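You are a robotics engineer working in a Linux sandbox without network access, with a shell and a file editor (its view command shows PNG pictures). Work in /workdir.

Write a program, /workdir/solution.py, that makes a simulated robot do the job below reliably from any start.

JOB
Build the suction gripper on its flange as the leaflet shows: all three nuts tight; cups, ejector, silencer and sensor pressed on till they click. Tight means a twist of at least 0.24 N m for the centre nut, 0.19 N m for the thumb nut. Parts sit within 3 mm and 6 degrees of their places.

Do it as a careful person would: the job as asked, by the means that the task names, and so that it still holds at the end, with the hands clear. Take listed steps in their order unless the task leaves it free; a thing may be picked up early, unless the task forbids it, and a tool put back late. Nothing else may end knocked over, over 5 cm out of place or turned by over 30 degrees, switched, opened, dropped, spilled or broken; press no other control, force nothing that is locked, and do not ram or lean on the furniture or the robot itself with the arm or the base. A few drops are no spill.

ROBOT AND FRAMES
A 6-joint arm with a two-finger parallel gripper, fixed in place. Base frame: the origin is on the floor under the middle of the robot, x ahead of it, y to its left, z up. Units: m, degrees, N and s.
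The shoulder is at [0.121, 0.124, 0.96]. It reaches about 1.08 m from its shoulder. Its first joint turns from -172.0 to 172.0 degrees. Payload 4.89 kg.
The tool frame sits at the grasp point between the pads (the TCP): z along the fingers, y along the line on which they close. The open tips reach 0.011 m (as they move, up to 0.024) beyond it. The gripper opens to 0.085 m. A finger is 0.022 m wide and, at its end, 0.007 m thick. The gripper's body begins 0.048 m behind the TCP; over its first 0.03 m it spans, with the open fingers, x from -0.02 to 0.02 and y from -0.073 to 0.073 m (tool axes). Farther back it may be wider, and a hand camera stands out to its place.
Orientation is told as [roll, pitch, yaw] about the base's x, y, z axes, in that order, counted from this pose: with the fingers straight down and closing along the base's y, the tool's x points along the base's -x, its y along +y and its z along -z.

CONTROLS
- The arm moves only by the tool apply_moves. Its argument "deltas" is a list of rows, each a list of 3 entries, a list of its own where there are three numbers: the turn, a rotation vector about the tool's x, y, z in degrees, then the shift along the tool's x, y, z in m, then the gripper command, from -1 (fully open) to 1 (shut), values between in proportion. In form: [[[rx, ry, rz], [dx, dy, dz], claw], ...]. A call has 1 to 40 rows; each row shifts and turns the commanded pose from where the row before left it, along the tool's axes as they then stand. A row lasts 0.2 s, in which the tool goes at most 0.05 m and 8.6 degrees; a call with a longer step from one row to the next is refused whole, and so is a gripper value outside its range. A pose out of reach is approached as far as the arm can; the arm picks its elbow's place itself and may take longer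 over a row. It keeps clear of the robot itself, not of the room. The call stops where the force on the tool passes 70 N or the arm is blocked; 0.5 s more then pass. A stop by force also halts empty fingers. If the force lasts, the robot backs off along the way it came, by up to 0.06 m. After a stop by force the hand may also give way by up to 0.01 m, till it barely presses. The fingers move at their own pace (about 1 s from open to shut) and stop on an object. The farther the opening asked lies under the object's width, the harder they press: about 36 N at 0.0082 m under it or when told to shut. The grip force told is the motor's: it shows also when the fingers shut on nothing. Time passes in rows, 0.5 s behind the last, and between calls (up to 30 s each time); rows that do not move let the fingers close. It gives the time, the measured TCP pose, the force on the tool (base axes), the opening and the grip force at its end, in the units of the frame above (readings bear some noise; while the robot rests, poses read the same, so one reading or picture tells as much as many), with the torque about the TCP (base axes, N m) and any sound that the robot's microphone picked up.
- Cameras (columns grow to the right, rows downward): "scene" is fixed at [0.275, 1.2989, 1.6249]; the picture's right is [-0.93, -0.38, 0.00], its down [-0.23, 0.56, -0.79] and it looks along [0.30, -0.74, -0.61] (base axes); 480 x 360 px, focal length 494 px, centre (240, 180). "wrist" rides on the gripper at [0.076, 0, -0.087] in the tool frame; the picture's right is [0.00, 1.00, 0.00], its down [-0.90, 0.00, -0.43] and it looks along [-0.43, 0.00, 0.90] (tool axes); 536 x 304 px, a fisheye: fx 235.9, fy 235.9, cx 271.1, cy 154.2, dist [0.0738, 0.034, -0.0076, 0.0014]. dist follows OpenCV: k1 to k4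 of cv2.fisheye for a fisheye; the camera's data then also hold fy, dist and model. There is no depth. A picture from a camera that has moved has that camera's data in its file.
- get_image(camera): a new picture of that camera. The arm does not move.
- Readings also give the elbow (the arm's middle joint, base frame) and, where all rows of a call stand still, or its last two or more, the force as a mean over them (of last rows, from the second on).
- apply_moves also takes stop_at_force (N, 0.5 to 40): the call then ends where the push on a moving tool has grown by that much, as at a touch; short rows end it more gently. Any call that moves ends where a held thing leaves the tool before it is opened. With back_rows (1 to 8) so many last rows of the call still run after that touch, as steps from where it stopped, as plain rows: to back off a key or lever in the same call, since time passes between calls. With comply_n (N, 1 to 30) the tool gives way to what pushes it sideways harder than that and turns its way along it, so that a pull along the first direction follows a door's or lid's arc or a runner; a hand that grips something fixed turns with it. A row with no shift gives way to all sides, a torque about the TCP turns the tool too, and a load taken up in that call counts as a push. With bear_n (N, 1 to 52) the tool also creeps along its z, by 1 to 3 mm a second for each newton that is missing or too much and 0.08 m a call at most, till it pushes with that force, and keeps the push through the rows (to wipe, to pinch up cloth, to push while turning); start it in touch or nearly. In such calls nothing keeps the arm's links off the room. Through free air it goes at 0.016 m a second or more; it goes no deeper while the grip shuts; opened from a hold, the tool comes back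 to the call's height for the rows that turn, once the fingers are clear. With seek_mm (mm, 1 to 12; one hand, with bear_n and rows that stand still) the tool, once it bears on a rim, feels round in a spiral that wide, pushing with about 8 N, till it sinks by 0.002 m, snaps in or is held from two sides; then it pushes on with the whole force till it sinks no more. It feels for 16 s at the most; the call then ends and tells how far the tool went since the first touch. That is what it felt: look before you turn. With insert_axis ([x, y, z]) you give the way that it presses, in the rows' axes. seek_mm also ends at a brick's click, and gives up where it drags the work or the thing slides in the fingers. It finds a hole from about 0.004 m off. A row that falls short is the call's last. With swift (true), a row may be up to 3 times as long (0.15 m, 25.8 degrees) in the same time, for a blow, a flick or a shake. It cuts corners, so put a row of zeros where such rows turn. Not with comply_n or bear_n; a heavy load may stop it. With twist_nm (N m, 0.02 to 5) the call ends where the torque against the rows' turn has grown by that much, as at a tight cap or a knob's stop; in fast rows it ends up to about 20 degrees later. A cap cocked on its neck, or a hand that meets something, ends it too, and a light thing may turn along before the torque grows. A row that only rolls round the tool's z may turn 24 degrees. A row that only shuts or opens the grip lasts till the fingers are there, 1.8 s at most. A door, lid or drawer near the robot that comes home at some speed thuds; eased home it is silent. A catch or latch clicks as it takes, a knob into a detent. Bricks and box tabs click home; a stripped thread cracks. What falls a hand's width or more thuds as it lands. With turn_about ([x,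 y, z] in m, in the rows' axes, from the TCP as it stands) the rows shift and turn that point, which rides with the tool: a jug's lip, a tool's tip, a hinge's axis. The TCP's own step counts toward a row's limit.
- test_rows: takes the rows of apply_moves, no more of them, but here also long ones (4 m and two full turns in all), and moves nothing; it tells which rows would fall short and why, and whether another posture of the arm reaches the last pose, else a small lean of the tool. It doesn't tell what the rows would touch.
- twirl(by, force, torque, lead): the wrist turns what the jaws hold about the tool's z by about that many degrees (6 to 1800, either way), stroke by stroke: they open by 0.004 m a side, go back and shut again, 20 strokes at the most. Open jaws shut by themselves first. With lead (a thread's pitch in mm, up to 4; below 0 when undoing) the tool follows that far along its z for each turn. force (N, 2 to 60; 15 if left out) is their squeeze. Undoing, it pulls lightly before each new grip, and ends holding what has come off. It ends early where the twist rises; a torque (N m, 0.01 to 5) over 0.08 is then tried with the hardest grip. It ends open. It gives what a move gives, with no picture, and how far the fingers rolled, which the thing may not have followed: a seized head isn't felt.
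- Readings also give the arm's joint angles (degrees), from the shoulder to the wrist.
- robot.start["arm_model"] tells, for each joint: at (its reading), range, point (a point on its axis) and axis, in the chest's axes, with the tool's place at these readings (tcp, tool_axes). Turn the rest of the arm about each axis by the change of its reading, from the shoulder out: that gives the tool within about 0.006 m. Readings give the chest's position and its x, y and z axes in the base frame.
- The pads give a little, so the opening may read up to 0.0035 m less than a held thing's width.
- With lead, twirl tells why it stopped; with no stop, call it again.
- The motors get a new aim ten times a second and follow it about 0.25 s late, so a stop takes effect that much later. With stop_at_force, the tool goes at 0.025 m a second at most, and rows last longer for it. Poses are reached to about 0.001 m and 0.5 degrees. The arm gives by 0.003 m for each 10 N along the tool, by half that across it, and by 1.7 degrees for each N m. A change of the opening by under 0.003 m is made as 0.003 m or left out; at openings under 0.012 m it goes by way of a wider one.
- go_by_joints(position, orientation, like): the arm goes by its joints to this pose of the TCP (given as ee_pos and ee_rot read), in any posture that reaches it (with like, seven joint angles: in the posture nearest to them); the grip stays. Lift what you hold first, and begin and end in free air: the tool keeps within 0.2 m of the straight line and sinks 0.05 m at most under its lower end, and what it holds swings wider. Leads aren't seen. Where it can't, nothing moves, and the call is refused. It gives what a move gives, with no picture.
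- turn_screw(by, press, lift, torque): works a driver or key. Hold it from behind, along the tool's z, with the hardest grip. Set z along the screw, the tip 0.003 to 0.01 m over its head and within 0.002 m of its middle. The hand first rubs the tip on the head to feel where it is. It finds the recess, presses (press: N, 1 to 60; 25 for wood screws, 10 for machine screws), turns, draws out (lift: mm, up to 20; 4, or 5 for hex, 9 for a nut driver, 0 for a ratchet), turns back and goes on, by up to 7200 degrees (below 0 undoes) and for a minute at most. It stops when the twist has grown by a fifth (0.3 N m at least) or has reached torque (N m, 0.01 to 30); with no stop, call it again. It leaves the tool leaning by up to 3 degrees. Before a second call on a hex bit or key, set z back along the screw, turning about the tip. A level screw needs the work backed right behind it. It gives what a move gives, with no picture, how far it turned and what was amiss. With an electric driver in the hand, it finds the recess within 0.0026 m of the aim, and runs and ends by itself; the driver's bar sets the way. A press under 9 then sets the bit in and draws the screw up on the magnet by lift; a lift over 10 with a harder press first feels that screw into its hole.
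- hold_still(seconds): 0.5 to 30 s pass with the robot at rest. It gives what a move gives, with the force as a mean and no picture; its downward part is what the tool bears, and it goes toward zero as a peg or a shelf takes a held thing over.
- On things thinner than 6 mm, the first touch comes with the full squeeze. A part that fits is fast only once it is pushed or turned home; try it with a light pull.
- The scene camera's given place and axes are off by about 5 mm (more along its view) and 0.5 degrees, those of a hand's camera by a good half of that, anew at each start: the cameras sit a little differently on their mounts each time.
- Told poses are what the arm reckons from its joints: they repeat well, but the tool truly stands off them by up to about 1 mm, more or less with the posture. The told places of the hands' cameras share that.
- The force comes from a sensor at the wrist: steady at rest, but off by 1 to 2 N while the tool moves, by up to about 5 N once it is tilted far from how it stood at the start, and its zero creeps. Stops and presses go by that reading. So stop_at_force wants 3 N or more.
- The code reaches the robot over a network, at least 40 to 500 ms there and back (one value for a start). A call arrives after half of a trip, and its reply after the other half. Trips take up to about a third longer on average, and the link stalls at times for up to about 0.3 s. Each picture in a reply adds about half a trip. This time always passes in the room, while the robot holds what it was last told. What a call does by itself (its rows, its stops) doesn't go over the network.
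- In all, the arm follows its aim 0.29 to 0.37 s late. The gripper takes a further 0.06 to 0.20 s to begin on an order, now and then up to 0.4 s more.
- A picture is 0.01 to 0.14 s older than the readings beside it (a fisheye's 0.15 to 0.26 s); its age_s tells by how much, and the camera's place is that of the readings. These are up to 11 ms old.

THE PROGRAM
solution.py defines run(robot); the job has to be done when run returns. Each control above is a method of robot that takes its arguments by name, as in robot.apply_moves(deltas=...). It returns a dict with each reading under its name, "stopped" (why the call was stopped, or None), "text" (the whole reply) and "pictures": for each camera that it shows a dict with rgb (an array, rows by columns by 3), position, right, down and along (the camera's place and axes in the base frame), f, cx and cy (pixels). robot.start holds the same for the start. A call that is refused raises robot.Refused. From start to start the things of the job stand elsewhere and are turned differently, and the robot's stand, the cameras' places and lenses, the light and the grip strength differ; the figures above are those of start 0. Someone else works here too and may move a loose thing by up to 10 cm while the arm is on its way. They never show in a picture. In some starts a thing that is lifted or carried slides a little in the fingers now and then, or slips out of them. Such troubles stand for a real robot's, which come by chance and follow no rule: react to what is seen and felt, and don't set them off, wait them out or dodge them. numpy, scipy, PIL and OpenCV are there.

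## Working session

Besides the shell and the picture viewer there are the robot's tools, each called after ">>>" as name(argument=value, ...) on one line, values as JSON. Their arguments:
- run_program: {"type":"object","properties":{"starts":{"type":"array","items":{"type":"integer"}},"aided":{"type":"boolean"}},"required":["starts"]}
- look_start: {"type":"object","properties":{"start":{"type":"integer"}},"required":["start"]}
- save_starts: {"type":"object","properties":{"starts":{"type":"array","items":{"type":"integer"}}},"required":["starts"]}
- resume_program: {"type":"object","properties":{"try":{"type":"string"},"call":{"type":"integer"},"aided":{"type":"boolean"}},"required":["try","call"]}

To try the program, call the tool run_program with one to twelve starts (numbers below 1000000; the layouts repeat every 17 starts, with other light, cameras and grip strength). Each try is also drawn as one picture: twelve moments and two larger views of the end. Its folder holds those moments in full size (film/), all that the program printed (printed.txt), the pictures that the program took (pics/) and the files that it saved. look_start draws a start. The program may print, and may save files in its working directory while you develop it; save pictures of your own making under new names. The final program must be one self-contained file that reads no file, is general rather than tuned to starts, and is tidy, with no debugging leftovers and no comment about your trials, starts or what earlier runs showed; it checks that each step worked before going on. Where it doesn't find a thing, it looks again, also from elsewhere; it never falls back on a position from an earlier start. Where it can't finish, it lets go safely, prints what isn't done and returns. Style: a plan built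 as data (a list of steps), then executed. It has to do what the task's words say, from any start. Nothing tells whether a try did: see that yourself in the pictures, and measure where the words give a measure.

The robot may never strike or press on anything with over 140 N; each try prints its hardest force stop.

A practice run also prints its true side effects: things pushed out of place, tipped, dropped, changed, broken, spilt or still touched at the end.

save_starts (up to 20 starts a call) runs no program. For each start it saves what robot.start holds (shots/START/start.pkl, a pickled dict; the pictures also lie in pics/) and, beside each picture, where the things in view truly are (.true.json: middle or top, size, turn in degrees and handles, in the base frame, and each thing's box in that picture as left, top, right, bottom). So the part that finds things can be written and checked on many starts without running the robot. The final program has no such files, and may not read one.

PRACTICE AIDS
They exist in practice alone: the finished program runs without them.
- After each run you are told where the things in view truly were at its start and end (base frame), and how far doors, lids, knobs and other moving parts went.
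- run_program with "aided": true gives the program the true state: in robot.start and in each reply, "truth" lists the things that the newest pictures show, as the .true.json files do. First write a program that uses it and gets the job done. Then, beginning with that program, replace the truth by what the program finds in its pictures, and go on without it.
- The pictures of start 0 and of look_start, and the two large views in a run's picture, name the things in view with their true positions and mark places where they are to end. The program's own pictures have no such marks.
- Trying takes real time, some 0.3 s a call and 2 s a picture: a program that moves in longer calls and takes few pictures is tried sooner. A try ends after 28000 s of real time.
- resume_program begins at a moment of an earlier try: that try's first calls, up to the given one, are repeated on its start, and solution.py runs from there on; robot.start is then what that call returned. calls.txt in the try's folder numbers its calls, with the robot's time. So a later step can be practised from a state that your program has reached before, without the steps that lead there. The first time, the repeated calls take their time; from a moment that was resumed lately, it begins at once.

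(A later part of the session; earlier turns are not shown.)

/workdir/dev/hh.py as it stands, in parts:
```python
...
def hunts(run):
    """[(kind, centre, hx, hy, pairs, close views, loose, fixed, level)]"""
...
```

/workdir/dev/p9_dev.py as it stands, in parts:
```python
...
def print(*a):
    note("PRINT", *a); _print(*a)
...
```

```bash
cd /workdir; for s in 0 10; do echo "=== $s"; grep -E "STEP|PRINT|DROP|HUNT|rough|examined|grip|set_down|feel|stopped|CRASH|LOSE|flange" runs/018_start$s/log.txt | cut -c1-170 | tail -90; done
```

```text
=== 0
78 flange <flange [685.,286.1,739.9] t0> [-2.4,1.4,1.5,-0.2,0.2,-0.3] {}
78 STEP left pin
100   grip pin <G L0 c0> w 8.10 off [0.4,-0.3,-0.2]
120   feel pin 0.00 
120 STEP right pin
134   grip pin <G L0 c0> w 8.10 off [-0.4,0.1,-0.6]
147     seek [-0.8,-1.4,-14.1] w 8.10 F [0.,0.2,0.4]  stopped in row 3: it sank and 
158   feel pin -0.20 
158 STEP beam
171   grip cross arm <G L0 c1> w 22.00 off [-0.5,-0.4,-0.4]
173   set_down cross arm <P [605.,496.1,769.9] y58 L0>
197   grip cup <G L0 c0> w 24.50 off [0.1,-0.3,0.4]
198   set_down cup <P [545.,236.1,776.3] y7 L0>
222   grip beam <G L0 c1> w 36.00 off [-0.1,0.5,0.]
236     seek [-1.4,0.9,-15.9] w 36.00 F [1.1,0.7,-2.7]  stopped in row 3: it sank and 
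251   feel beam 0.03 
255 STEP centre nut
268   grip centre nut <G L0 c0> w 34.40 off [0.2,0.2,0.2]
272   DROP <centre nut [687.4,287.5,837.3] t0>
276   LOSE <centre nut [687.6,288.2,837.2] t0>
276 PRINT centre nut: the centre nut slipped out of the fingers
287   feel centre nut None 
287   HUNT centre nut [687.6,288.2,739.9] 200 200
322   rough [876.8,239.9,757.6] 99 0.58
341   examined [873.9,239.5,758.] 90 91:0.33 88:0.09 0:0.09 0:0.09 90:0.47 90:0.31 180:0.10 180:0.09
353   grip centre nut <G L28 c14> w 33.20 off [-0.2,0.1,-0.1]
354   set_down centre nut <P [833.4,163.9,757.1] y95 L-62>
382   grip centre nut <G L0 c0> w 33.20 off [0.9,-0.4,0.3]
574   feel centre nut -0.10 
577 STEP left cross arm
590   grip cross arm <G L0 c0> w 22.00 off [-0.1,0.6,-0.]
603     seek [0.4,0.,-12.] w 22.00 F [0.8,0.1,0.2]  stopped in row 3: it sank and 
613   feel cross arm 0.11 
618 STEP right cross arm
633   grip cross arm <G L32 c14> w 22.00 off [0.4,0.7,-0.2]
635   set_down cross arm <P [623.1,531.,769.8] y70 L32>
659   grip cross arm <G L0 c0> w 22.00 off [0.7,0.1,0.6]
666   DROP <cross arm [686.5,183.1,841.8] t1>
669   LOSE <cross arm [686.2,183.9,841.7] t1>
669 PRINT right cross arm: the cross arm slipped out of the fingers
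680   feel cross arm -0.89 
685 STEP left thumb nut
702   grip thumb nut <G L0 c1> w 23.20 off [-0.,0.5,-0.2]
705   DROP <thumb nut [682.3,407.9,839.7] t0>
709   LOSE <thumb nut [682.6,408.1,839.4] t0>
709 PRINT left thumb nut: the thumb nut slipped out of the fingers
721   feel thumb nut None 
721   HUNT thumb nut [682.6,408.1,739.9] 200 200
752   rough [735.2,211.2,806.4] 109 0.51 [634.4,210.5,808.5] 131 0.42 [497.8,610.8,822.] 106 0.16
774   examined [734.7,209.1,805.9] 119 119:0.15 69:0.09
774   LOSE <thumb nut [734.7,202.1,809.7] t119>
774 PRINT left thumb nut: there is no way to take the thumb nut
800   HUNT thumb nut [734.7,209.1,739.9] 200 200
832   rough [735.,211.,806.1] 106 0.53 [654.3,204.1,792.2] 64 0.47
852   examined [734.5,209.2,805.8] 119 119:0.14 72:0.09
852   LOSE <thumb nut [734.4,202.2,809.7] t119>
852 PRINT left thumb nut: there is no way to take the thumb nut
878   HUNT thumb nut [734.5,209.2,739.9] 200 200
912   rough [734.5,211.4,805.9] 108 0.54 [655.2,203.9,792.1] 64 0.46
932   examined [734.5,208.9,806.] 119 119:0.15 58:0.12
932   LOSE <thumb nut [734.4,201.9,809.9] t119>
932 PRINT left thumb nut: there is no way to take the thumb nut
960   HUNT thumb nut [734.5,208.9,739.9] 200 200
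992   rough [735.1,211.,805.9] 111 0.53 [654.5,204.1,792.3] 64 0.46
1014   examined [734.8,209.2,805.9] 119 119:0.14 63:0.09
1014   LOSE <thumb nut [734.8,202.2,809.8] t119>
1014 PRINT left thumb nut: there is no way to take the thumb nut
1044   HUNT thumb nut [734.8,209.2,739.9] 200 200
1078   rough [734.5,211.5,806.3] 108 0.54 [655.1,203.5,792.1] 66 0.47
1100   examined [734.7,209.1,805.4] 119 119:0.15 68:0.11
1100   LOSE <thumb nut [734.7,202.1,809.2] t119>
1100 PRINT left thumb nut: there is no way to take the thumb nut
1132   HUNT thumb nut [734.7,209.1,739.9] 200 200
1164   rough [734.8,211.1,806.] 110 0.54 [654.8,205.3,793.8] 65 0.43
1184   examined [734.6,209.,805.3] 118 118:0.15 71:0.10
1184   LOSE <thumb nut [734.7,202.,809.1] t118>
1184 PRINT left thumb nut: there is no way to take the thumb nut
1210   HUNT thumb nut [734.6,209.,739.9] 200 200
1243   rough [734.3,211.,805.8] 110 0.53 [637.1,213.,813.7] 104 0.43
1264   examined [734.6,208.8,805.5] 119 119:0.15 58:0.12
1264   LOSE <thumb nut [734.6,201.8,809.3] t119>
1264 PRINT left thumb nut: there is no way to take the thumb nut
1264 PRINT Stopped (GiveUp): all attempts at the left thumb nut failed.
1264 PRINT Not done: left thumb nut, right thumb nut, far left sleeve, near left sleeve, far right sleeve, near right sleeve, far left cup, near left cup, far right cup, 
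=== 10
716     seek [-0.9,-0.5,-11.8] w 21.90 F [-0.6,0.4,0.6]  stopped in row 3: it sank and 
722     seek [1.3,-1.8,0.2] w 21.90 F [-1.,0.6,1.6]  stopped in row 3: it sank and 
731     seek [0.,1.9,0.2] w 21.90 F [-1.5,0.9,1.1]  stopped in row 3: it sank and 
743   feel cross arm 0.21 
747 STEP right cross arm
762   grip cross arm <G L0 c0> w 21.90 off [0.1,-0.2,0.3]
765   DROP <cross arm [518.6,497.2,809.5] t0>
768   LOSE <cross arm [518.4,497.5,809.4] t0>
768 PRINT right cross arm: the cross arm slipped out of the fingers
780   feel cross arm None 
780   HUNT cross arm [518.4,497.5,739.7] 200 200
807   rough [499.1,494.1,751.] 98 0.50
826   examined [497.2,494.7,750.7] 90 90:0.22 89:0.21 46:0.00 10:0.00 20:0.00 60:0.00 77:0.00 112:0.00 150:-0.00 171:-0.00 149:0.00 135:0.00 90:0.22 89:0.21 45:0.00 10:0.
840   LOSE <cross arm [518.2,502.1,750.7] t90>
841 PRINT right cross arm: the fingers met something at the cross arm
845   HUNT cross arm [497.2,494.7,739.7] 200 200
870   rough [498.8,495.2,751.6] 96 0.49
889   examined [497.5,494.9,750.7] 90 91:0.22 90:0.21 45:0.00 10:0.00 22:0.00 68:0.00 77:0.00 111:0.00 150:-0.00 170:0.00 149:0.00 116:0.07 91:0.22 90:0.21 45:0.00 9:0.00
904   LOSE <cross arm [518.5,502.2,750.7] t90>
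904 PRINT right cross arm: the fingers met something at the cross arm
908   HUNT cross arm [497.5,494.9,739.7] 200 200
936   rough [499.8,494.8,750.7] 99 0.49
957   examined [497.9,495.,750.7] 90 95:0.18 89:0.20 47:0.00 10:0.00 19:0.00 65:0.00 76:0.00 111:0.00 151:-0.00 172:-0.00 149:0.00 124:0.00 96:0.19 90:0.20 47:0.00 10:0.0
977   grip ejector <G L0 c0> w 27.90 off [0.6,-0.4,0.4]
978   set_down ejector <P [565.2,565.9,771.3] y42 L-0>
1002   grip ejector <G L0 c0> w 27.90 off [0.7,-0.1,-0.1]
1004   set_down ejector <P [565.,565.7,771.7] y42 L1>
1028   grip ejector <G L0 c0> w 27.90 off [-0.1,-0.,0.1]
1030   set_down ejector <P [565.6,566.3,771.5] y42 L-2>
1054   grip ejector <G L0 c0> w 27.90 off [0.2,0.,-0.1]
1055   set_down ejector <P [565.,565.7,771.7] y42 L1>
1077   grip ejector <G L0 c0> w 27.90 off [-0.8,-0.6,-0.3]
1079   set_down ejector <P [565.,565.7,771.9] y42 L1>
1100   grip ejector <G L0 c0> w 27.90 off [0.8,0.,0.3]
1102   set_down ejector <P [565.6,566.3,771.6] y42 L-2>
1111 PRINT right cross arm: the cross arm could not be set down for a good grip
1130   grip ejector <G L0 c0> w 27.90 off [0.3,-0.2,-0.]
1132   set_down ejector <P [564.9,565.7,771.4] y42 L1>
1155   grip ejector <G L0 c0> w 27.90 off [-0.2,0.2,0.3]
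1157   set_down ejector <P [565.2,565.9,771.3] y41 L0>
1181   grip ejector <G L0 c0> w 27.90 off [-0.1,-0.1,0.4]
1183   set_down ejector <P [565.,565.7,771.7] y41 L1>
1207   grip ejector <G L0 c0> w 27.90 off [-0.,-0.,0.3]
1208   set_down ejector <P [565.6,566.3,771.4] y41 L-2>
1232   grip ejector <G L0 c0> w 27.90 off [-0.7,-0.4,-0.4]
1233   set_down ejector <P [565.2,565.9,771.4] y41 L0>
1257   grip ejector <G L0 c0> w 27.90 off [-0.,-0.2,-0.2]
1259   set_down ejector <P [565.2,565.9,771.4] y41 L0>
1268 PRINT right cross arm: the cross arm could not be set down for a good grip
1287   grip ejector <G L0 c0> w 27.90 off [0.4,-0.3,0.3]
1289   set_down ejector <P [565.,565.8,771.7] y41 L1>
1313   grip ejector <G L0 c0> w 27.90 off [0.1,0.,0.6]
1314   set_down ejector <P [565.6,566.3,771.4] y41 L-2>
1338   grip ejector <G L0 c0> w 27.90 off [-0.3,-0.3,-0.2]
1340   set_down ejector <P [564.9,565.7,771.4] y42 L1>
1365   grip ejector <G L0 c0> w 27.90 off [0.1,0.4,-0.2]
1366   set_down ejector <P [565.2,565.9,771.3] y42 L0>
1390   grip ejector <G L0 c0> w 27.90 off [0.5,0.5,-0.7]
1392   set_down ejector <P [565.2,565.9,771.4] y41 L0>
1415   grip ejector <G L0 c0> w 27.90 off [0.4,-0.3,-0.4]
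1416   set_down ejector <P [565.,565.8,771.8] y42 L1>
1426 PRINT right cross arm: the cross arm could not be set down for a good grip
1444   grip ejector <G L0 c0> w 27.90 off [-0.4,0.1,0.4]
1446   set_down ejector <P [565.6,566.3,771.4] y42 L-2>
1468   grip ejector <G L0 c0> w 27.90 off [-0.,-0.,0.9]
1470   set_down ejector <P [564.9,565.7,771.7] y42 L1>
1494   grip ejector <G L0 c0> w 27.90 off [0.5,-0.1,-0.2]
1495   set_down ejector <P [565.6,566.3,771.6] y42 L-2>
1519   grip ejector <G L0 c0> w 27.90 off [0.3,0.2,0.3]
1521   set_down ejector <P [564.9,565.7,771.6] y43 L1>
1545   grip ejector <G L0 c0> w 27.90 off [0.4,0.,-0.1]
1547   set_down ejector <P [565.,565.8,771.9] y43 L1>
1570   grip ejector <G L0 c0> w 27.90 off [0.8,0.4,-0.3]
1572   set_down ejector <P [565.6,566.4,771.4] y43 L-2>
1582 PRINT right cross arm: the cross arm could not be set down for a good grip
1601   grip ejector <G L0 c0> w 27.90 off [-0.4,0.3,-0.4]
1602   set_down ejector <P [565.,565.8,771.8] y43 L1>
1626   grip ejector <G L0 c0> w 27.90 off [0.6,-0.1,0.]
1628   set_down ejector <P [565.6,566.3,771.6] y43 L-2>
1651   grip ejector <G L0 c0> w 27.90 off [-0.4,0.4,0.1]
1653   set_down ejector <P [564.9,565.7,771.5] y43 L1>
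1676   grip ejector <G L0 c0> w 27.90 off [0.3,-0.4,-0.1]
1678   set_down ejector <P [565.2,565.9,771.5] y43 L0>
1701   grip ejector <G L0 c0> w 27.90 off [0.3,-0.,-0.]
1703   set_down ejector <P [565.2,565.9,771.3] y43 L0>
1728   grip ejector <G L0 c0> w 27.90 off [0.4,-0.6,0.3]
1729   set_down ejector <P [565.,565.8,771.8] y43 L1>
1738 PRINT right cross arm: the cross arm could not be set down for a good grip
1738 PRINT Stopped (GiveUp): all attempts at the right cross arm failed.
1738 PRINT Not done: right cross arm, left thumb nut, right thumb nut, far left sleeve, near left sleeve, far right sleeve, near right sleeve, far left cup, near left cup
```

View /workdir/runs/018_start0/film.png

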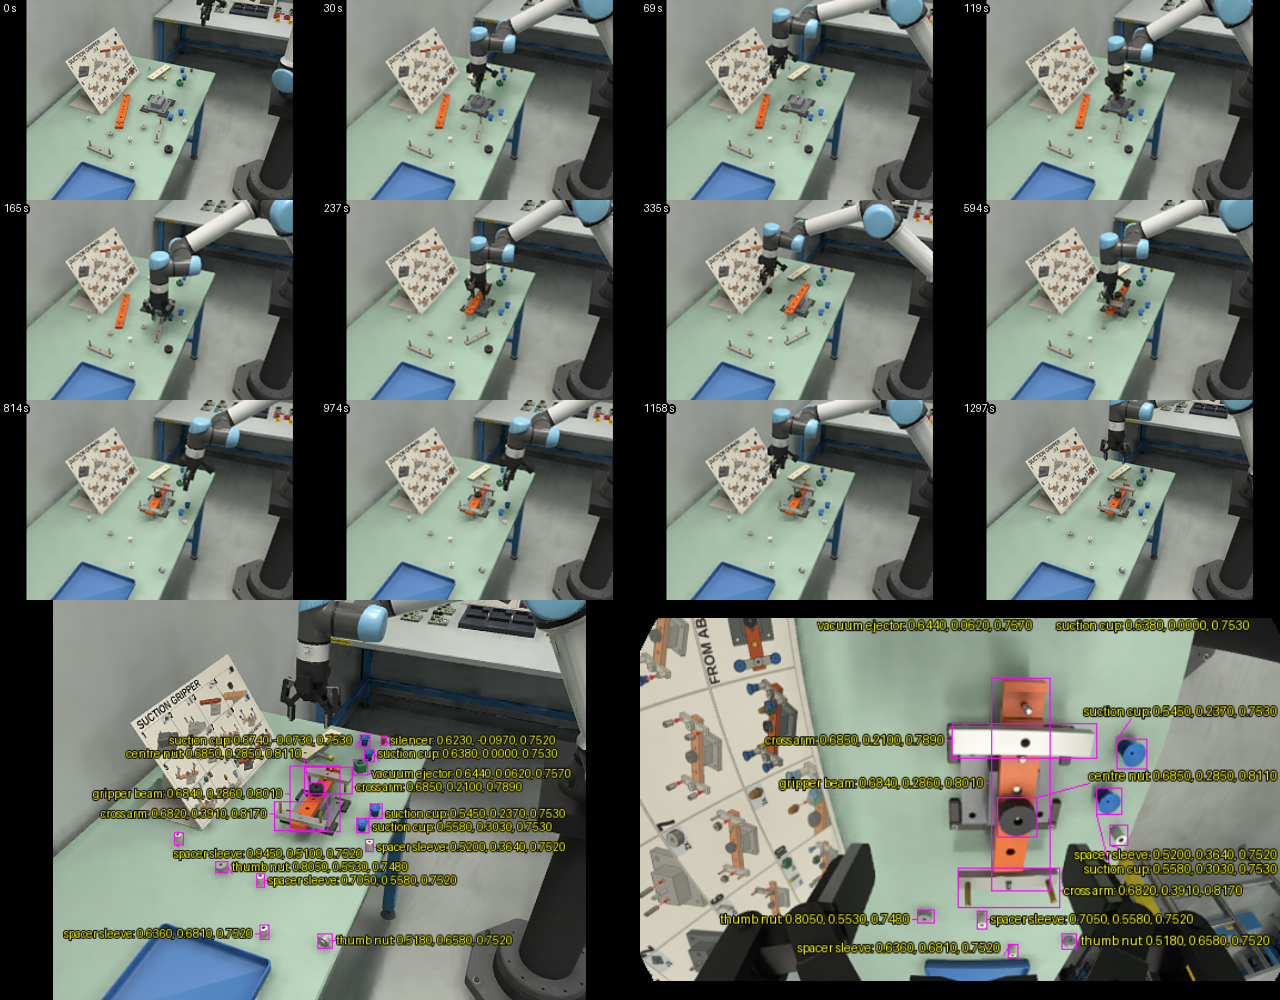

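```bash
cd /workdir; grep -nE "measure" runs/018_start0/log.txt; for s in 11 12; do echo "=== $s"; grep -E "STEP|PRINT|DROP|HUNT|rough|examined|grip|set_down|feel|stopped|CRASH|LOSE|flange" runs/018_start$s/log.txt | cut -c1-130 | tail -62 | head -50; done; echo ==== 10;  grep -E "STEP|PRINT|DROP|HUNT|rough|examined|grip|set_down|feel|stopped|CRASH|LOSE|flange|heard" runs/018_start10/log.txt | cut -c1-150 | head -40
```

```text
26:255   measure beam [-0.5,0.8,0.] 0.14
47:577   measure beam [-0.1,-0.,0.] 0.90
54:618   measure cross arm [-1.,0.3,0.] 0.02
66:685   measure cross arm [0.,0.,0.] 0.00
=== 11
1438   grip sleeve <G L0 c0> w 15.60 off [-0.1,-0.,-0.4]
1440   DROP <sleeve [466.4,585.8,810.] t0>
1443   LOSE <sleeve [466.3,585.8,810.1] t0>
1443 PRINT near right sleeve: the sleeve slipped out of the fingers
1454   feel sleeve None 
1454   HUNT sleeve [466.4,585.9,739.5] 200 200
1478   rough [465.9,585.4,753.7] 4 0.52
1494   examined [465.2,586.,751.3] 0 0:0.34 180:0.31 0:0.48 0:0.46 90:0.06
1502   grip sleeve <G L0 c0> w 15.60 off [0.2,0.,0.1]
1514     seek [1.3,-0.9,-33.1] w 15.60 F [-0.3,-1.4,1.]  stopped in row 3: it sank and 
1524   feel sleeve 0.10 
1524 STEP far left cup
1534   grip cup <G L0 c0> w 24.00 off [0.6,0.2,0.5]
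1545     seek [-1.4,0.7,-7.3] w 28.80 F [-0.4,-0.8,1.8]  stopped in row 3: it sank and 
1557   feel cup 0.40 
1557 STEP near left cup
1567   grip cup <G L0 c3> w 24.00 off [0.2,-0.4,0.7]
1570   DROP <cup [533.4,387.3,862.] t0>
1589   feel cup None 
1589   LOSE <cup [532.6,389.6,830.5] t0>
1589   HUNT cup [532.6,389.6,739.5] 200 200
1616   rough [541.1,428.4,750.8] 74 0.38
1633   examined [540.4,428.4,751.3] 78 77:0.24 108:0.00 0:0.09 0:0.08 78:0.33 78:0.09 180:0.08 180:0.09
1633   LOSE <cup [529.,424.,748.5] t78>
1633 PRINT near left cup: there is no way to take the cup
1640   HUNT cup [540.4,428.4,739.5] 200 200
1670   rough [541.2,428.3,751.3] 73 0.40
1686   examined [540.3,428.3,751.3] 78 77:0.25 107:0.00 0:0.09 0:0.08 78:0.33 78:0.08 180:0.08 180:0.07
1686   LOSE <cup [529.,423.9,748.5] t78>
1686 PRINT near left cup: there is no way to take the cup
1693   HUNT cup [540.3,428.3,739.5] 200 200
1720   rough [541.,428.3,751.4] 76 0.39
1736   examined [540.4,428.3,751.3] 78 77:0.24 108:0.00 0:0.09 0:0.08 78:0.33 78:0.09 180:0.08 180:0.08
1736   LOSE <cup [529.,423.9,748.5] t78>
1736 PRINT near left cup: there is no way to take the cup
1744   HUNT cup [540.4,428.3,739.5] 200 200
1773   rough [541.2,428.3,751.9] 78 0.40
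1789   examined [540.3,428.3,751.3] 78 77:0.25 102:0.00 0:0.08 0:0.09 78:0.35 78:0.08 180:0.08 180:0.08
1789   LOSE <cup [529.,423.9,748.5] t78>
1789 PRINT near left cup: there is no way to take the cup
1796   HUNT cup [540.3,428.3,739.5] 200 200
1825   rough [540.9,428.1,751.5] 77 0.40
1841   examined [540.5,428.4,751.3] 77 77:0.25 107:0.00 0:0.09 0:0.09 77:0.34 78:0.09 180:0.08 180:0.08
1841   LOSE <cup [529.1,424.,748.5] t77>
1841 PRINT near left cup: there is no way to take the cup
1849   HUNT cup [540.5,428.4,739.5] 200 200
1878   rough [540.9,428.1,751.8] 76 0.39
1894   examined [540.3,428.2,751.3] 77 77:0.25 107:0.00 0:0.09 0:0.08 77:0.34 78:0.09 180:0.08 180:0.08
1894   LOSE <cup [529.,423.8,748.5] t77>
1894 PRINT near left cup: there is no way to take the cup
=== 12
1095 STEP near left sleeve
1107   grip sleeve <G L0 c0> w 15.70 off [0.2,-0.,-0.1]
1112   DROP <sleeve [582.6,387.3,862.9] t0>
1115   LOSE <sleeve [582.6,387.4,863.] t0>
1115 PRINT near left sleeve: the sleeve slipped out of the fingers
1126   feel sleeve None 
1126   HUNT sleeve [582.6,387.5,740.] 200 200
1152   rough [632.5,466.9,749.] 88 0.63 [586.1,379.6,748.9] 90 0.59 [639.5,406.,833.5] 148 0.18 [604.7,409.,813.9] 27 0.18
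1176   examined [631.5,467.2,748.] 90 90:0.41 90:0.35 0:0.10 0:0.10 90:0.56 90:0.52
1190   grip sleeve <G L28 c16> w 14.70 off [0.7,-0.2,-0.4]
1192   set_down sleeve <P [628.,523.8,759.9] y110 L-62>
1219   grip sleeve <G L0 c0> w 15.70 off [0.4,-0.4,-0.4]
1232     seek [1.7,-0.1,-33.3] w 15.70 F [0.4,0.1,1.]  stopped in row 3: it sank and 
1242   feel sleeve -0.10 
1242 STEP far right sleeve
1254   grip sleeve <G L0 c0> w 16.00 off [-0.1,-0.1,0.1]
1274   feel sleeve -0.10 
1274 STEP near right sleeve
1286   grip sleeve <G L24 c13> w 14.70 off [0.9,0.5,0.9]
1287   set_down sleeve <P [650.6,503.9,774.2] y25 L24>
1308   grip sleeve <G L0 c0> w 14.70 off [-0.3,0.1,0.4]
1313   DROP <sleeve [585.1,177.4,862.7] t1>
1316   LOSE <sleeve [585.1,177.6,862.7] t1>
1316 PRINT near right sleeve: the sleeve slipped out of the fingers
1327   feel sleeve None 
1327   HUNT sleeve [585.2,177.5,740.] 200 200
1352   rough [580.,202.,748.8] 90 0.61 [586.,378.6,748.5] 88 0.56
1370   examined [579.2,201.7,748.] 90 92:0.37 88:0.36 0:0.11 0:0.09 90:0.47 90:0.46
1370   LOSE <sleeve [576.1,213.1,747.9] t90>
1370 PRINT near right sleeve: there is no way to take the sleeve
1378   HUNT sleeve [579.2,201.7,740.] 200 200
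1401   rough [579.8,201.8,749.5] 88 0.61 [586.8,379.7,748.7] 89 0.58
1418   examined [579.4,201.6,748.] 90 93:0.38 87:0.37 0:0.09 0:0.09 90:0.50 90:0.50
1418   LOSE <sleeve [576.3,213.,747.9] t90>
1418 PRINT near right sleeve: there is no way to take the sleeve
1427   HUNT sleeve [579.4,201.6,740.] 200 200
1451   rough [580.2,201.5,749.] 85 0.60 [586.7,379.7,749.1] 87 0.57
1468   examined [579.4,201.5,748.] 90 93:0.37 88:0.36 0:0.08 0:0.09 90:0.48 90:0.46
1468   LOSE <sleeve [576.4,213.,747.9] t90>
1468 PRINT near right sleeve: there is no way to take the sleeve
1477   HUNT sleeve [579.4,201.5,740.] 200 200
1501   rough [579.9,201.6,749.2] 91 0.59 [586.9,380.2,749.1] 88 0.57
1517   examined [579.4,201.5,748.] 90 93:0.37 87:0.32 0:0.12 0:0.11 90:0.49 90:0.47
1517   LOSE <sleeve [576.4,212.9,747.9] t90>
1517 PRINT near right sleeve: there is no way to take the sleeve
1526   HUNT sleeve [579.4,201.5,740.] 200 200
1552   rough [580.3,201.3,748.4] 86 0.61 [586.6,379.8,748.7] 89 0.59
1569   examined [579.6,201.7,748.] 90 93:0.37 88:0.35 0:0.12 0:0.10 90:0.49 90:0.49
1569   LOSE <sleeve [576.5,213.1,747.9] t90>
1569 PRINT near right sleeve: there is no way to take the sleeve
==== 10
66 flange <flange [635.,335.8,739.7] t0> [-0.6,0.5,-5.1,0.1,0.3,-0.2] {}
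66 STEP left pin
84   grip pin <G L0 c0> w 8.10 off [-0.5,-0.5,0.8]
97     seek [0.,-1.1,-14.1] w 8.10 F [-0.7,-0.2,1.]  stopped in row 3: it sank and 
106   feel pin -0.10 
106 STEP right pin
118   grip pin <G L0 c0> w 8.10 off [-0.4,-0.3,-0.9]
136   feel pin -0.10 
136 STEP beam
148   grip cross arm <G L0 c0> w 21.90 off [0.4,0.1,0.1]
149     stopped stopped in row 4: the held thing left the tool; the commanded pose is now the measured one
149   LOSE <cross arm [732.7,452.5,808.8] t0>
149 PRINT beam: the cross arm slipped out of the fingers
164   grip ejector <G L0 c2> w 27.90 off [0.3,0.6,-0.3]
166   set_down ejector <P [555.1,545.9,771.3] y42 L0>
188   grip cup <G L0 c0> w 24.30 off [0.3,-0.5,0.6]
189   set_down cup <P [684.9,115.8,776.1] y-5 L0>
209   grip sensor <G L0 c0> w 15.90 off [-0.1,0.2,-0.3]
210   set_down sensor <P [614.8,115.9,793.9] y-8 L0>
233   grip sleeve <G L0 c0> w 15.60 off [0.1,0.5,-0.4]
235   set_down sleeve <P [484.9,286.,773.9] y15 L0>
256   grip beam <G L0 c1> w 36.00 off [-0.4,-0.5,-0.2]
272     seek [0.2,-1.6,-14.3] w 36.00 F [-1.2,0.2,-3.7]  stopped in row 3: it sank and 
304   feel beam 0.23 
309 STEP centre nut
320   grip centre nut <G L0 c0> w 34.80 off [0.4,-0.6,-0.5]
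324   DROP <centre nut [634.5,332.8,835.5] t0>
324     heard thud
327     heard thud
327   LOSE <centre nut [634.7,332.9,835.7] t0>
327 PRINT centre nut: the centre nut slipped out of the fingers
338   feel centre nut None 
338   HUNT centre nut [634.7,332.8,739.7] 200 200
366   rough [455.1,267.1,754.9] 157 0.42 [499.1,276.9,795.] 106 0.15
385   examined [458.5,267.5,750.7] 180 161:0.00 34:0.00 0:0.10 0:0.10 90:0.03 180:0.21 180:0.19
401   grip centre nut <G L28 c17> w 36.00 off [0.3,0.1,-0.4]
403   set_down centre nut <P [499.7,150.8,762.] y-72 L-62>
426   grip centre nut <G L28 c15> w 33.30 off [-0.1,-0.1,-0.3]
428   set_down centre nut <P [508.8,103.3,757.] y77 L-62>
454   grip centre nut <G L0 c0> w 34.50 off [0.4,-0.1,-0.3]
```

```bash
cd /workdir; grep -l "left the tool" runs/*/log.txt runs/*/printed.txt 2>/dev/null; grep -B3 -A1 "left the tool" runs/*/log.txt | cut -c1-170; echo; for r in $(ls runs | cut -c1-3 | sort -u); do echo -n "$r: n=$(ls -d runs/${r}_* | wc -l) grips=$(cat runs/${r}_*/log.txt 2>/dev/null | grep -c ' grip ') ; "; done; echo; cat runs/*/log.txt | grep ' grip ' | awk '{print $3}' | sort | uniq -c; cat dev/dbg.py dev/h3.py dev/hh.py
```

```text
runs/012_start2/log.txt
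runs/012_start4/log.txt
runs/016_start3/log.txt
runs/016_start4/log.txt
runs/017_start2/log.txt
runs/018_start10/log.txt
runs/016_start4/printed.txt
runs/012_start2/log.txt-72 STEP left pin
runs/012_start2/log.txt-85   confirm pin <pin [474.7,155.4,739.2] t0> [-0.1,0.2,0.] 0.24
runs/012_start2/log.txt-92   grip pin <G L0 c0> w 8.20 off [-0.7,0.2,-0.]
runs/012_start2/log.txt:98     stopped stopped in row 16: the held thing left the tool; the commanded pose is now the measured one
runs/012_start2/log.txt-98   LOSE <pin [584.2,256.,806.2] t0>
--
runs/012_start4/log.txt-94   feel pin None 
runs/012_start4/log.txt-99   confirm pin <pin [771.9,34.9,738.9] t0> [0.4,0.1,0.] 0.39
runs/012_start4/log.txt-106   grip pin <G L0 c0> w 8.00 off [0.1,0.4,-0.4]
runs/012_start4/log.txt:112     stopped stopped in row 18: the held thing left the tool; the commanded pose is now the measured one
runs/012_start4/log.txt-112   LOSE <pin [584.9,408.,806.7] t0>
--
runs/016_start3/log.txt-298   confirm pin <pin [535.6,125.9,739.8] t0> [0.2,0.,0.] 0.30
runs/016_start3/log.txt-305   grip pin <G L0 c0> w 8.10 off [0.3,-0.3,0.7]
runs/016_start3/log.txt-308     heard thud
runs/016_start3/log.txt:308     stopped stopped in row 5: the held thing left the tool; the commanded pose is now the measured one
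runs/016_start3/log.txt-308   LOSE <pin [545.6,162.5,832.2] t1>
--
runs/016_start4/log.txt-463   LOSE <beam [585.4,388.2,836.6] t0>
runs/016_start4/log.txt-463 PRINT beam: the beam slipped out of the fingers
runs/016_start4/log.txt-463   RECOVER None
runs/016_start4/log.txt:472     stopped stopped in row 1: the held thing left the tool; the commanded pose is now the measured one
runs/016_start4/log.txt:472 PRINT beam: rising was cut short: stopped in row 1: the held thing left the tool; the commanded pose is now the measured one
runs/016_start4/log.txt-472   RECOVER None
runs/016_start4/log.txt:473     stopped stopped in row 1: the held thing left the tool; the commanded pose is now the measured one
runs/016_start4/log.txt-478   feel beam 34.43 
--
runs/017_start2/log.txt-297   examined [540.4,125.4,743.5] 90 91:0.21 87:0.28 0:0.03 90:0.48 90:0.49
runs/017_start2/log.txt-307   grip pin <G L28 c17> w 8.20 off [-0.1,-0.,-0.3]
runs/017_start2/log.txt-308   set_down pin <P [590.7,-8.8,762.8] y-73 L-62>
runs/017_start2/log.txt:314     stopped stopped in row 22: the held thing left the tool; the commanded pose is now the measured one
runs/017_start2/log.txt-314   LOSE <pin [583.9,13.4,818.8] t0>
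--
runs/018_start10/log.txt-136 STEP beam
runs/018_start10/log.txt-139   confirm cross arm <cross arm [732.1,452.7,739.7] t0> [-0.1,0.1,0.] 0.83
runs/018_start10/log.txt-148   grip cross arm <G L0 c0> w 21.90 off [0.4,0.1,0.1]
runs/018_start10/log.txt:149     stopped stopped in row 4: the held thing left the tool; the commanded pose is now the measured one
runs/018_start10/log.txt-149   LOSE <cross arm [732.7,452.5,808.8] t0>

002: n=1 grips=0 ; 003: n=1 grips=0 ; 004: n=1 grips=0 ; 005: n=3 grips=0 ; 006: n=8 grips=0 ; 007: n=8 grips=0 ; 008: n=2 grips=0 ; 009: n=8 grips=0 ; 010: n=2 grips=48 ; 011: n=4 grips=88 ; 012: n=4 grips=42 ; 013: n=12 grips=24 ; 014: n=2 grips=4 ; 015: n=4 grips=13 ; 016: n=6 grips=27 ; 017: n=6 grips=84 ; 018: n=4 grips=100 ; 
     32 beam
     18 centre
     32 cross
     52 cup
     44 ejector
    142 pin
     12 sensor
      7 silencer
     62 sleeve
     29 thumb
import sys,pickle,glob,json,time,os
sys.path.insert(0,'/workdir/dev')
src=''.join(open(f).read() for f in sorted(glob.glob('/workdir/dev/p[0-8]_*.py')))
open('/workdir/dev/sol.py','w').write(src)
from sol import *
def load(s): return pickle.load(open(f'/workdir/shots/{s}/start.pkl','rb'))
def draw(view,things,others=(),k=2,crop=None,mask=True,label=None):
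    im=np.array(view.picture['rgb'])[...,::-1].copy()
    if mask: im[view.open<1]=im[view.open<1]*.7+np.array([50,0,0])
    x0=y0=0
    if crop is not None:
        c,h=crop; x0,y0=int(c[0]-h),int(c[1]-h); im=cv2.getRectSubPix(im,(2*h,2*h),(x0+h-.5,y0+h-.5))
    im=cv2.resize(im,None,fx=k,fy=k,interpolation=cv2.INTER_CUBIC)
    for t in things:
        P,n=view.outline(t,[o for o in others if o is not t])
        for p in view.project(P): cv2.circle(im,(int(round((p[0]-x0+.5)*k-.5)),int(round((p[1]-y0+.5)*k-.5))),1 if k>2.5 else 0,(0,0,255) if t.kind!='beam' else (255,255,0),-1)
    if label: cv2.putText(im,label,(3,14),0,.45,(0,255,255),1)
    return im
def sheet(ims,cols,path='/workdir/tmp/a.png'):
    h=max(i.shape[0] for i in ims);w=max(i.shape[1] for i in ims)
    ims=[cv2.copyMakeBorder(i,0,h-i.shape[0],0,w-i.shape[1],0) for i in ims]
    ims=ims+[ims[0]*0]*(-len(ims)%cols); cv2.imwrite(path,np.vstack([np.hstack(ims[i:i+cols]) for i in range(0,len(ims),cols)]))
def kept(run):
    out=[]; f=open(f'/workdir/runs/{run}/kept.pkl','rb')
    mk=lambda r:[mk(u) for u in r] if isinstance(r,list) else Thing(*r)
    while True:
        try: n,p,m,at,yaw,lean,op,th=pickle.load(f)
        except EOFError: return out
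        out.append((n,View(p,m,Pose(at,yaw,lean),op),mk(th)))
def pics(run,mount):
    out=[]
    for j in sorted(glob.glob(f'/workdir/runs/{run}/pics/*wrist.json')):
        p=json.load(open(j)); p['rgb']=cv2.imread(j[:-4]+'png')[...,::-1]; out.append(p)
    return out

def looks(run):
    out=[]; f=open(f'/workdir/runs/{run}/kept.pkl','rb')
    mk=lambda r:[mk(u) for u in r] if isinstance(r,list) else Thing(*r)
    while True:
        try: t,p,m,at,yaw,lean,op,th,cl,lv=pickle.load(f)
        except EOFError: return out
        out.append((t,View(p,m,Pose(at,yaw,lean),op),*mk(th),cl,lv))
from hh import *
ims=[]
for a in sys.argv[1:]:
    run,i=a.split(':')
    kind,c,hx,hy,pairs,close,loose,fixed,lv=hunts(run)[int(i)]
    t=time.time(); h=Hunt(kind,pairs,fixed,loose,lv); g=ground_grid(c,fixed[0].axes,hx,hy,3.5)
    ps=h.find(g,3.5); p=ps[0] if ps else None
    if p is None: print(a,'none'); continue
    s=f'{a} rough {p.middle.round()} t{p.tilt} s{h.score(p):.2f}'
    if close:
        e=h.examine(p,close) or p; s+=f' exam {e.middle.round(1)} t{e.tilt} '+' '.join(f'{t.tilt}:{s:.2f}' for s,t in sorted(h.options,key=lambda o:-o[0])[:5])
    else: e=p
    print(s,f'{time.time()-t:.0f}s')
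    pt=p.middle; R=int(max(30,1.15*p.shape.radius)); k=90/R
    for v in showing([v for o,v in pairs],pt,3): ims.append(draw(v,[p],[],k=k,crop=(v.project(pt),R),mask=False,label=a[4:]))
    for v in (close or [pairs[0][1]]*3): ims.append(draw(v,[e],[],k=k,crop=(v.project(pt),R),mask=False,label='close'))
sheet(ims,6)
from dbg import *
import re
def hunts(run):
    """[(kind, centre, hx, hy, pairs, close views, loose, fixed, level)]"""
    L=looks(run); lines=open(f'/workdir/runs/{run}/log.txt').read().splitlines(); out=[]
    t0=next(float(l.split()[0]) for l in lines if ' flange <' in l)
    first=[l for l in L if l[0]<=t0+.6]; mount=next(l for l in L if l[0]>t0+.6)[1].mount
    for l in L: l[1].mount=mount
    for i,line in enumerate(lines):
        m=re.match(r'(\d+)\s+HUNT (.*) \[(.*)\] (\d+) (\d+)',line)
        if not m: continue
        a=float(m[1]); nxt=[x for x in lines[i+1:] if 'rough' in x]
        if not nxt: continue
        b=float(nxt[0].split()[0]); ex=[x for x in lines[i+1:i+4] if 'examined' in x]
        mine=[l for l in L if a+.6<l[0]]
        n=0; pairs=[]
        for l in mine:
            o=min(first,key=lambda f:np.linalg.norm(f[1].eye-l[1].eye))
            if np.linalg.norm(o[1].eye-l[1].eye)>3 or l[0]>b+.6: break
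            pairs.append((o[1],l[1])); st=l
        close=[l[1] for l in mine[len(pairs):len(pairs)+3]] if ex else []
        out.append((m[2],np.array(eval(m[3])),float(m[4]),float(m[5]),pairs,close,st[2],st[3],st[5]))
    return out
```

```bash
cd /workdir; cat dev/p2_vision.py
```

```text
# ---------------------------------------------------------------- pictures

def sample(image, uv):
    """Bilinear look-up at any array of pixel places."""
    flat = uv.reshape(-1, 2).astype(np.float32)
    padded = np.resize(flat, (-(-len(flat) // 1024), 1024, 2))
    values = cv2.remap(image, padded, None, cv2.INTER_LINEAR, borderMode=cv2.BORDER_REPLICATE)
    return values.reshape((-1,) + image.shape[2:])[:len(flat)].reshape(uv.shape[:-1] + image.shape[2:])


def ramp(value, low, high):
    return np.clip((value - low) / (high - low), 0, 1)


# Per paint: log red/green and log blue/green against the bench, the tolerance, and the range of log brightness.
PAINTS = {"orange": (0.82, -0.52, 0.35, -2.0, 1.0), "blue": (-0.44, 0.54, 0.35, -2.0, 1.0),
          "green": (-0.47, -0.22, 0.25, -2.0, 1.0), "brown": (0.29, -0.47, 0.22, -1.4, 0.0),
          "yellow": (0.26, -0.9, 0.45, -0.5, 1.0), "brass": (0.2, -0.3, 1.2, -2.0, 1.0),
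          "black": (0.07, 0.07, 0.17, -3.0, -0.45), "grey": (0.11, 0.11, 0.12, -2.0, 1.0),
          "metal": (0.11, 0.05, 0.12, -0.8, 1.0), "steel": (0.04, 0.04, 0.2, -1.1, 1.0)}


class View:
    """A picture with its camera. Colours are told against the bench's green, which cancels light and cast."""

    def __init__(self, picture, mount=None, tool=None, opening=None):
        self.picture = picture
        self.mount = np.zeros(6) if mount is None else mount
        self.told_eye = 1e3 * np.array(picture["position"], float)
        self.told_axes = Rotation.from_matrix(
            np.array([picture["right"], picture["down"], picture["along"]], float).T).as_matrix()
        self.tool, self.opening, self.painted = tool, opening, {}
        rgb = cv2.GaussianBlur(np.asarray(picture["rgb"], np.float32), (0, 0), 0.7)
        logs = np.log(rgb + 6)
        colour = np.dstack([logs[..., 0] - logs[..., 1], logs[..., 2] - logs[..., 1], logs[..., 1]])
        bench = self.bench_colour(colour)
        self.colour = colour - bench
        self.foreign = self.unlike_bench()
        opponent = np.array([[0.4, 0.45, 0.15], [1.1, -1.1, 0], [0, -0.9, 0.9]], np.float32)
        self.signal = rgb @ opponent.T / np.exp(bench[2])
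        gx, gy = (cv2.Sobel(self.signal, -1, *order, scale=0.125) for order in ((1, 0), (0, 1)))
        self.grain = np.dstack([(gx * gx).sum(2), (gx * gy).sum(2), (gy * gy).sum(2)])
        self.open = np.zeros(rgb.shape[:2], np.float32)
        self.open[3:-3, 3:-3] = 1
        if tool is not None:
            self.mask_hand(opening)

    @staticmethod
    def bench_colour(colour):
        red, blue, level = colour.reshape(-1, 3).T
        greenish = (red > -0.3) & (red < -0.035) & (blue > -0.3) & (blue < -0.02) & (level > 4.3)
        if greenish.sum() < 500:
            return np.array([-0.13, -0.11, 5.2], np.float32)
        counts, reds, blues = np.histogram2d(red[greenish], blue[greenish], 30, [[-0.3, 0], [-0.3, 0]])
        i, j = np.unravel_index(ndimage.gaussian_filter(counts, 1).argmax(), counts.shape)
        greenish &= np.hypot(red - reds[i] - 0.005, blue - blues[j] - 0.005) < 0.04
        return np.median(colour.reshape(-1, 3)[greenish], axis=0)

    def unlike_bench(self):
        """From 0 to 1 per pixel. Polished steel mirrors the bench's green and shows by its darkness alone."""
        tinted, level = ramp(np.hypot(*self.colour[..., :2].T).T, 0.04, 0.08), self.colour[..., 2]
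        foreign = tinted
        for _ in range(2):
            total, weight = (cv2.GaussianBlur(image * (1.001 - foreign), (0, 0), 9) for image in (level, 1))
            foreign = np.maximum(tinted, ramp(abs(level - total / weight), 0.12, 0.25))
        return foreign

    def paint(self, name, off_bench=False):
        """From 0 to 1 per pixel: how much it looks like that paint and, unless off the bench, unlike the bench."""
        if name not in self.painted:
            red, blue, tolerance, darkest, brightest = PAINTS[name]
            level = self.colour[..., 2]
            off = np.hypot(self.colour[..., 0] - red, self.colour[..., 1] - blue)
            match = (ramp(off, 1.2 * tolerance, 0.7 * tolerance)
                     * ramp(np.minimum(level - darkest, brightest - level), -0.1, 0.1))
            self.painted[name] = match * self.foreign, match
        return self.painted[name][off_bench]

    def covered(self, things, margin=3):
        """1 in the pixels that these things take up."""
        mask = np.zeros_like(self.open)
        for thing in things:
            for solid in thing.shape.solids:
                points = thing.world(solid.hull)
                points = points[(points - self.eye) @ self.told_axes[:, 2] > 1]
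                if len(points):
                    cv2.fillConvexPoly(mask, cv2.convexHull(self.project(points).round().astype(np.int32)), 1)
        return cv2.dilate(mask, np.ones((2 * margin + 1,) * 2, np.uint8))

    def depths(self, things):
        """Per pixel, the distance to the nearest of these things."""
        points = np.concatenate([thing.world(thing.shape.cloak) for thing in things])
        points = points[self.shows(self.project(points))]
        columns, rows = self.project(points).round().astype(int).T
        depths = np.full_like(self.open, 1e4)
        np.minimum.at(depths, (rows, columns), np.linalg.norm(points - self.eye, axis=1))
        return ndimage.grey_opening(depths, 9)

    @cached_property
    def looks(self):
        """Per pixel, the colour and the steepness of the brightness."""
        return np.dstack([self.colour, np.hypot(*np.gradient(self.colour[..., 2]))])

    @cached_property
    def range_of_looks(self):
        return [nearby(self.looks, np.ones((3, 3), np.uint8)) for nearby in (cv2.erode, cv2.dilate)]

    def differs(self, points, looks):
        """From 0 to 1: how far these looks are from this view's at the points. A soft shadow counts for little."""
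        low, high = (sample(limit, self.project(points)) for limit in self.range_of_looks)
        less, more = (low - looks) / (0.05, 0.05, 0.8, 1), (looks - high) / (0.05, 0.05, 0.15, 0.09)
        return ramp(np.maximum(less, more).max(-1), 0.3, 1)

    def mask_hand(self, opening):
        for block in finger_blocks(opening) + [PALM]:
            outline = self.project(self.tool.world(block.hull))
            cv2.fillConvexPoly(self.open, cv2.convexHull(outline.round().astype(np.int32)), 0)
        self.open = cv2.erode(self.open, np.ones((3, 3), np.uint8))
        rows, columns = np.indices(self.open.shape)
        self.open[np.hypot(columns - self.picture["cx"], rows - self.picture["cy"]) > 1.14 * self.picture["f"]] = 0

    def camera(self, mount=None):
        mount = self.mount if mount is None else mount
        return self.told_eye + self.told_axes @ mount[:3], self.told_axes @ turn(mount[3:])

    @property
    def eye(self):
        return self.camera()[0]

    def project(self, points, mount=None):
        eye, axes = self.camera(mount)
        q, lens = (points - eye) @ axes, self.picture
        if lens.get("model") == "fisheye":
            off = np.hypot(q[..., 0], q[..., 1]) + 1e-9
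            angle = np.arctan2(off, q[..., 2])
            scale = angle * np.polyval([*lens["dist"][::-1], 1], angle ** 2) / off
        else:
            scale = 1 / np.maximum(q[..., 2], 1e-3)
        return q[..., :2] * scale[..., None] * (lens["f"], lens.get("fy", lens["f"])) + (lens["cx"], lens["cy"])

    def shows(self, uv):
        return sample(self.open, uv) > 0.99

    def unhidden(self, points, things):
        seen = self.shows(self.project(points))
        for thing in things:
            if seen.any():
                seen[seen] = ~thing.hides(points[seen], self.eye)
        return seen

    def outline(self, thing, others=()):
        """The thing's edges that can be seen: points in space and their normals in the picture."""
        points, tangents = thing.shape.edges(thing.local(self.eye))
        points, tangents = thing.world(points), tangents @ thing.axes.T
        seen = self.unhidden(points, [thing, *others])
        points, tangents = points[seen], tangents[seen]
        foreshortened = np.linalg.norm(np.cross(tangents, unit(points - self.eye)), axis=1)
        keep = np.diff(np.floor(np.cumsum(np.minimum(1.3 * foreshortened, 1))), prepend=0) > 0
        along = unit(self.project(points[keep] + 0.2 * tangents[keep]) - self.project(points[keep]))
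        return points[keep], along[:, ::-1] * (1, -1)

    def edge_strength(self, uv, normals):
        """From 0 to 1: how plainly an edge with that normal passes there."""
        xx, xy, yy = np.moveaxis(sample(self.grain, uv), -1, 0)
        across = np.maximum(xx * normals[..., 0] ** 2 + 2 * xy * normals.prod(-1) + yy * normals[..., 1] ** 2, 0)
        lead = np.maximum(np.sqrt(across) - np.sqrt(np.maximum(xx + yy - across, 0)), 0)
        return lead / (lead + 0.03)

    def nearest_edges(self, uv, normals, reach):
        """Where the picture's edges cross the normals, and how much each crossing counts."""
        offsets = np.arange(-reach - 1, reach + 1.01, 0.25)
        rays = uv[:, None] + offsets[:, None] * normals[:, None]
        along = 0.8 * normals[:, None, ::-1] * (1, -1)
        profile = sum(sample(self.signal, rays + k * along) for k in (-1, 0, 1)) / 3
        slope = ndimage.gaussian_filter1d(np.linalg.norm(profile[:, 4:] - profile[:, :-4], axis=-1), 1.5, axis=1)
        offsets, inner = offsets[3:-3], slope[:, 1:-1]
        peaks = (inner >= slope[:, :-2]) & (inner > slope[:, 2:])
        merit = peaks * np.sqrt(inner) * np.exp(-0.5 * (offsets / reach) ** 2)
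        rows, best = np.arange(len(uv)), merit.argmax(1)
        before, peak, after = (slope[rows, best + k] for k in range(3))
        fine = np.clip(0.5 * (before - after) / np.minimum(before - 2 * peak + after, -1e-9), -1, 1)
        weights = peaks[rows, best] * ramp(peak, 0.015, 0.09)
        return uv + (offsets[best] + 0.25 * fine)[:, None] * normals, weights


# ------------------------------------------------------------------ fitting

def slides(*ways):
    """Freedoms of a fit: (shift, spin, how far it may be off)."""
    return [(way, np.zeros(3), doubt) for way, doubt in ways]


def spins(*ways):
    return [(np.zeros(3), way, doubt) for way, doubt in ways]


ON_BENCH = slides((X, 10), (Y, 10)) + spins((Z, 10))
IN_SPACE = ON_BENCH + slides((Z, 5)) + spins((X, 10), (Y, 10))
MOUNT_DOUBT = np.array([3, 3, 5, 0.3, 0.3, 0.3])


def align(thing, views, others, span, step, yaws=(0,)):
    """The best of all shifts and turns on a grid, by the edges that the views show."""
    ticks = np.arange(-span, span + 0.01, step)
    shifts = np.array(list(product(ticks, ticks, [0.0])))
    best, best_score = thing, -1.0
    for yaw in yaws:
        turned = thing.moved(0, yaw * Z)
        total, count = 0.0, 10
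        for view in views:
            points, normals = view.outline(turned, others)
            keep = slice(None, None, 1 + len(points) // 200)
            if len(points):
                total += view.edge_strength(view.project(points[keep] + shifts[:, None]), normals[keep]).sum(1)
                count += len(points[keep])
        if np.max(total) / count > best_score:
            best, best_score = turned.moved(shifts[np.argmax(total)]), np.max(total) / count
    return best


def refine(thing, views, others, freedoms, reaches=(3, 2, 1.5, 1.5), mount=None, pivot=None):
    """Least-squares fit of the thing's edges to the views; a given camera mount is fitted too, in place."""
    shifts, turns, doubts = (np.array(column, float) for column in zip(*freedoms))
    n = len(freedoms)
    start, state = thing, np.zeros(n) if mount is None else np.r_[np.zeros(n), mount]
    doubts = doubts if mount is None else np.r_[doubts, MOUNT_DOUBT]

    def placed(x):
        return start.moved(x[:n] @ shifts, x[:n] @ turns, pivot)

    for reach in reaches:
        thing, matches = placed(state), []
        for view in views:
            points, normals = view.outline(thing, others)
            if len(points):
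                matches.append((view, thing.local(points), normals,
                                *view.nearest_edges(view.project(points), normals, reach)))
        if not matches:
            break

        def misfit(x):
            at = placed(x)
            return np.concatenate([((view.project(at.world(points), None if mount is None else x[n:]) - found)
                                    * normals).sum(1) for view, points, normals, found, _ in matches])

        errors, trust = misfit(state), np.concatenate([match[4] for match in matches])
        slopes = np.stack([(misfit(state + 0.01 * e) - errors) / 0.01 for e in np.eye(len(state))], 1)
        change = np.zeros(len(state))
        for _ in range(4):
            weights = trust / (1 + ((errors + slopes @ change) / (0.3 * reach)) ** 2)
            change = -np.linalg.solve(slopes.T * weights @ slopes + np.diag(doubts ** -2.0),
                                      slopes.T @ (weights * errors) + state / doubts ** 2)
        state = state + change
        if mount is not None:
            mount[:] = state[n:]
    return placed(state)


def edge_support(thing, views, others=()):
    """The share of the thing's edges that the views show right where they should be."""
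    hits, count = 0.0, 5
    for view in views:
        points, normals = view.outline(thing, others)
        if len(points):
            uv = view.project(points)
            slack = max(1.0, 0.9 * view.picture["f"] / np.linalg.norm(thing.middle - view.eye))
            found, weights = view.nearest_edges(uv, normals, 2 * slack)
            hits += (np.sqrt(weights) * ramp(np.linalg.norm(found - uv, axis=1) / slack, 1.4, 0.6)).sum()
            count += len(points)
    return hits / count


def paint_support(thing, views, others=()):
    """The share of the thing's visible skin that has the right colour."""
    hits, count = 0.0, 3
    keep = slice(None, None, 1 + len(thing.shape.points) // 300)
    normals, paints = thing.shape.normals[keep] @ thing.axes.T, thing.shape.paints[keep]
    points = thing.points[keep] + 0.3 * normals
    for view in views:
        seen = (unit(view.eye - points) * normals).sum(1) > 0.3
        seen[seen] = view.unhidden(points[seen], [thing, *others])
        for name in set(paints[seen]):
            hits += sample(view.paint(name), view.project(points[seen & (paints == name)])).sum()
        count += seen.sum()
    return hits / count


def support(thing, views, others=()):
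    return edge_support(thing, views, others) * paint_support(thing, views, others)


def calibrate(flange, views, mount):
    """Fits the flange to each view alone, then finds the camera mount (in place) that makes them agree."""
    alone = [refine(align(flange, [view], [], 16, 1, (-2, 0, 2)), [view], [], ON_BENCH + slides((Z, 8)),
                    (4, 3, 3, 2, 1.5)) for view in views]
    seen = [view.project(fit.points[::40]) for view, fit in zip(views, alone)]

    def placed(x):
        return flange.moved(x[0] * X + x[1] * Y, x[2] * Z)

    def misfit(x):
        return np.concatenate([(view.project(placed(x).points[::40], x[3:]) - uv).ravel()
                               for view, uv in zip(views, seen)] + [x[3:] / MOUNT_DOUBT])

    best = least_squares(misfit, np.r_[0, 0, 0, mount], loss="soft_l1").x
    mount[:] = best[3:]
    return refine(placed(best), views, [], ON_BENCH, (3, 2, 2, 1.5, 1.5), mount=mount)


def ground_grid(centre, axes, half_x, half_y, step):
    xs, ys = np.meshgrid(np.arange(-half_x, half_x + 1, step), np.arange(-half_y, half_y + 1, step), indexing="ij")
    return centre + np.stack([xs, ys, 0 * xs], -1) @ axes.T


def flange_guesses(view, grid, step):
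    """Places on the grid that look like a dark grey square amid bare bench, best first."""
    uv = view.project(grid)
    red, blue, level = np.moveaxis(sample(view.colour, uv), -1, 0)
    seen = view.shows(uv)
    grey = seen & (abs(red - 0.14) < 0.09) & (abs(blue - 0.13) < 0.09) & (level < 0.1) & (level > -1.6)
    bench = seen & (np.hypot(red, blue) < 0.06)
    orange = seen & (red > 0.6) & (blue < -0.2)

    def share(mask, size):
        return ndimage.uniform_filter(mask.astype(np.float32), round(size / step) | 1, mode="constant")

    def ring(mask):
        return share(mask, 300) * 300 ** 2 - share(mask, 200) * 200 ** 2

    score = share(share(grey, 100), 30) * (ring(bench) / np.maximum(ring(seen), 2e4)) ** 0.5
    score *= 1 + ramp(share(orange, 560) * 560 ** 2, 1000, 5000)
    peaks = (score == ndimage.maximum_filter(score, round(160 / step))) & (score > 0.25)
    return grid[peaks][np.argsort(-score[peaks])]
```

```bash
cd /workdir; for d in runs/00[2-9]_* runs/01[01]_*; do echo -n "$(basename $d): $(wc -l < $d/calls.txt) calls; $(grep -ci -E 'slip|left the tool' $d/printed.txt) ; "; grep -ciE "left the tool" $d/calls.txt; done | column -c 200; ls runs/009_start100; head -5 runs/009_start100/calls.txt; tail -3 runs/009_start100/printed.txt
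```

```text
bash: column: command not found
bash: runs/002_start1/calls.txt: No such file or directory
grep: runs/002_start1/printed.txt: No such file or directory
ls: cannot access 'runs/009_start100': No such file or directory
head: cannot open 'runs/009_start100/calls.txt' for reading: No such file or directory
tail: cannot open 'runs/009_start100/printed.txt' for reading: No such file or directory
```

```bash
cd /workdir/dev; python -c "
from hh import *
H=hunts('018_start10')
for i,h in enumerate(H): print(i,h[0],h[1])
"; python h3.py 018_start10:$(python -c "
from hh import *
H=hunts('018_start10')
print([i for i,h in enumerate(H) if h[0]=='cross arm'][-2])")
```

```text
0 centre nut [634.7 332.8 739.7]
1 cross arm [732.7 452.5 739.7]
2 cross arm [518.4 497.5 739.7]
3 cross arm [497.2 494.7 739.7]
4 cross arm [497.5 494.9 739.7]
018_start10:3 rough [499. 495. 752.] t96 s0.49 exam [497.5 494.9 750.7] t90 90:0.31 91:0.22 91:0.22 90:0.21 90:0.20 12s
```

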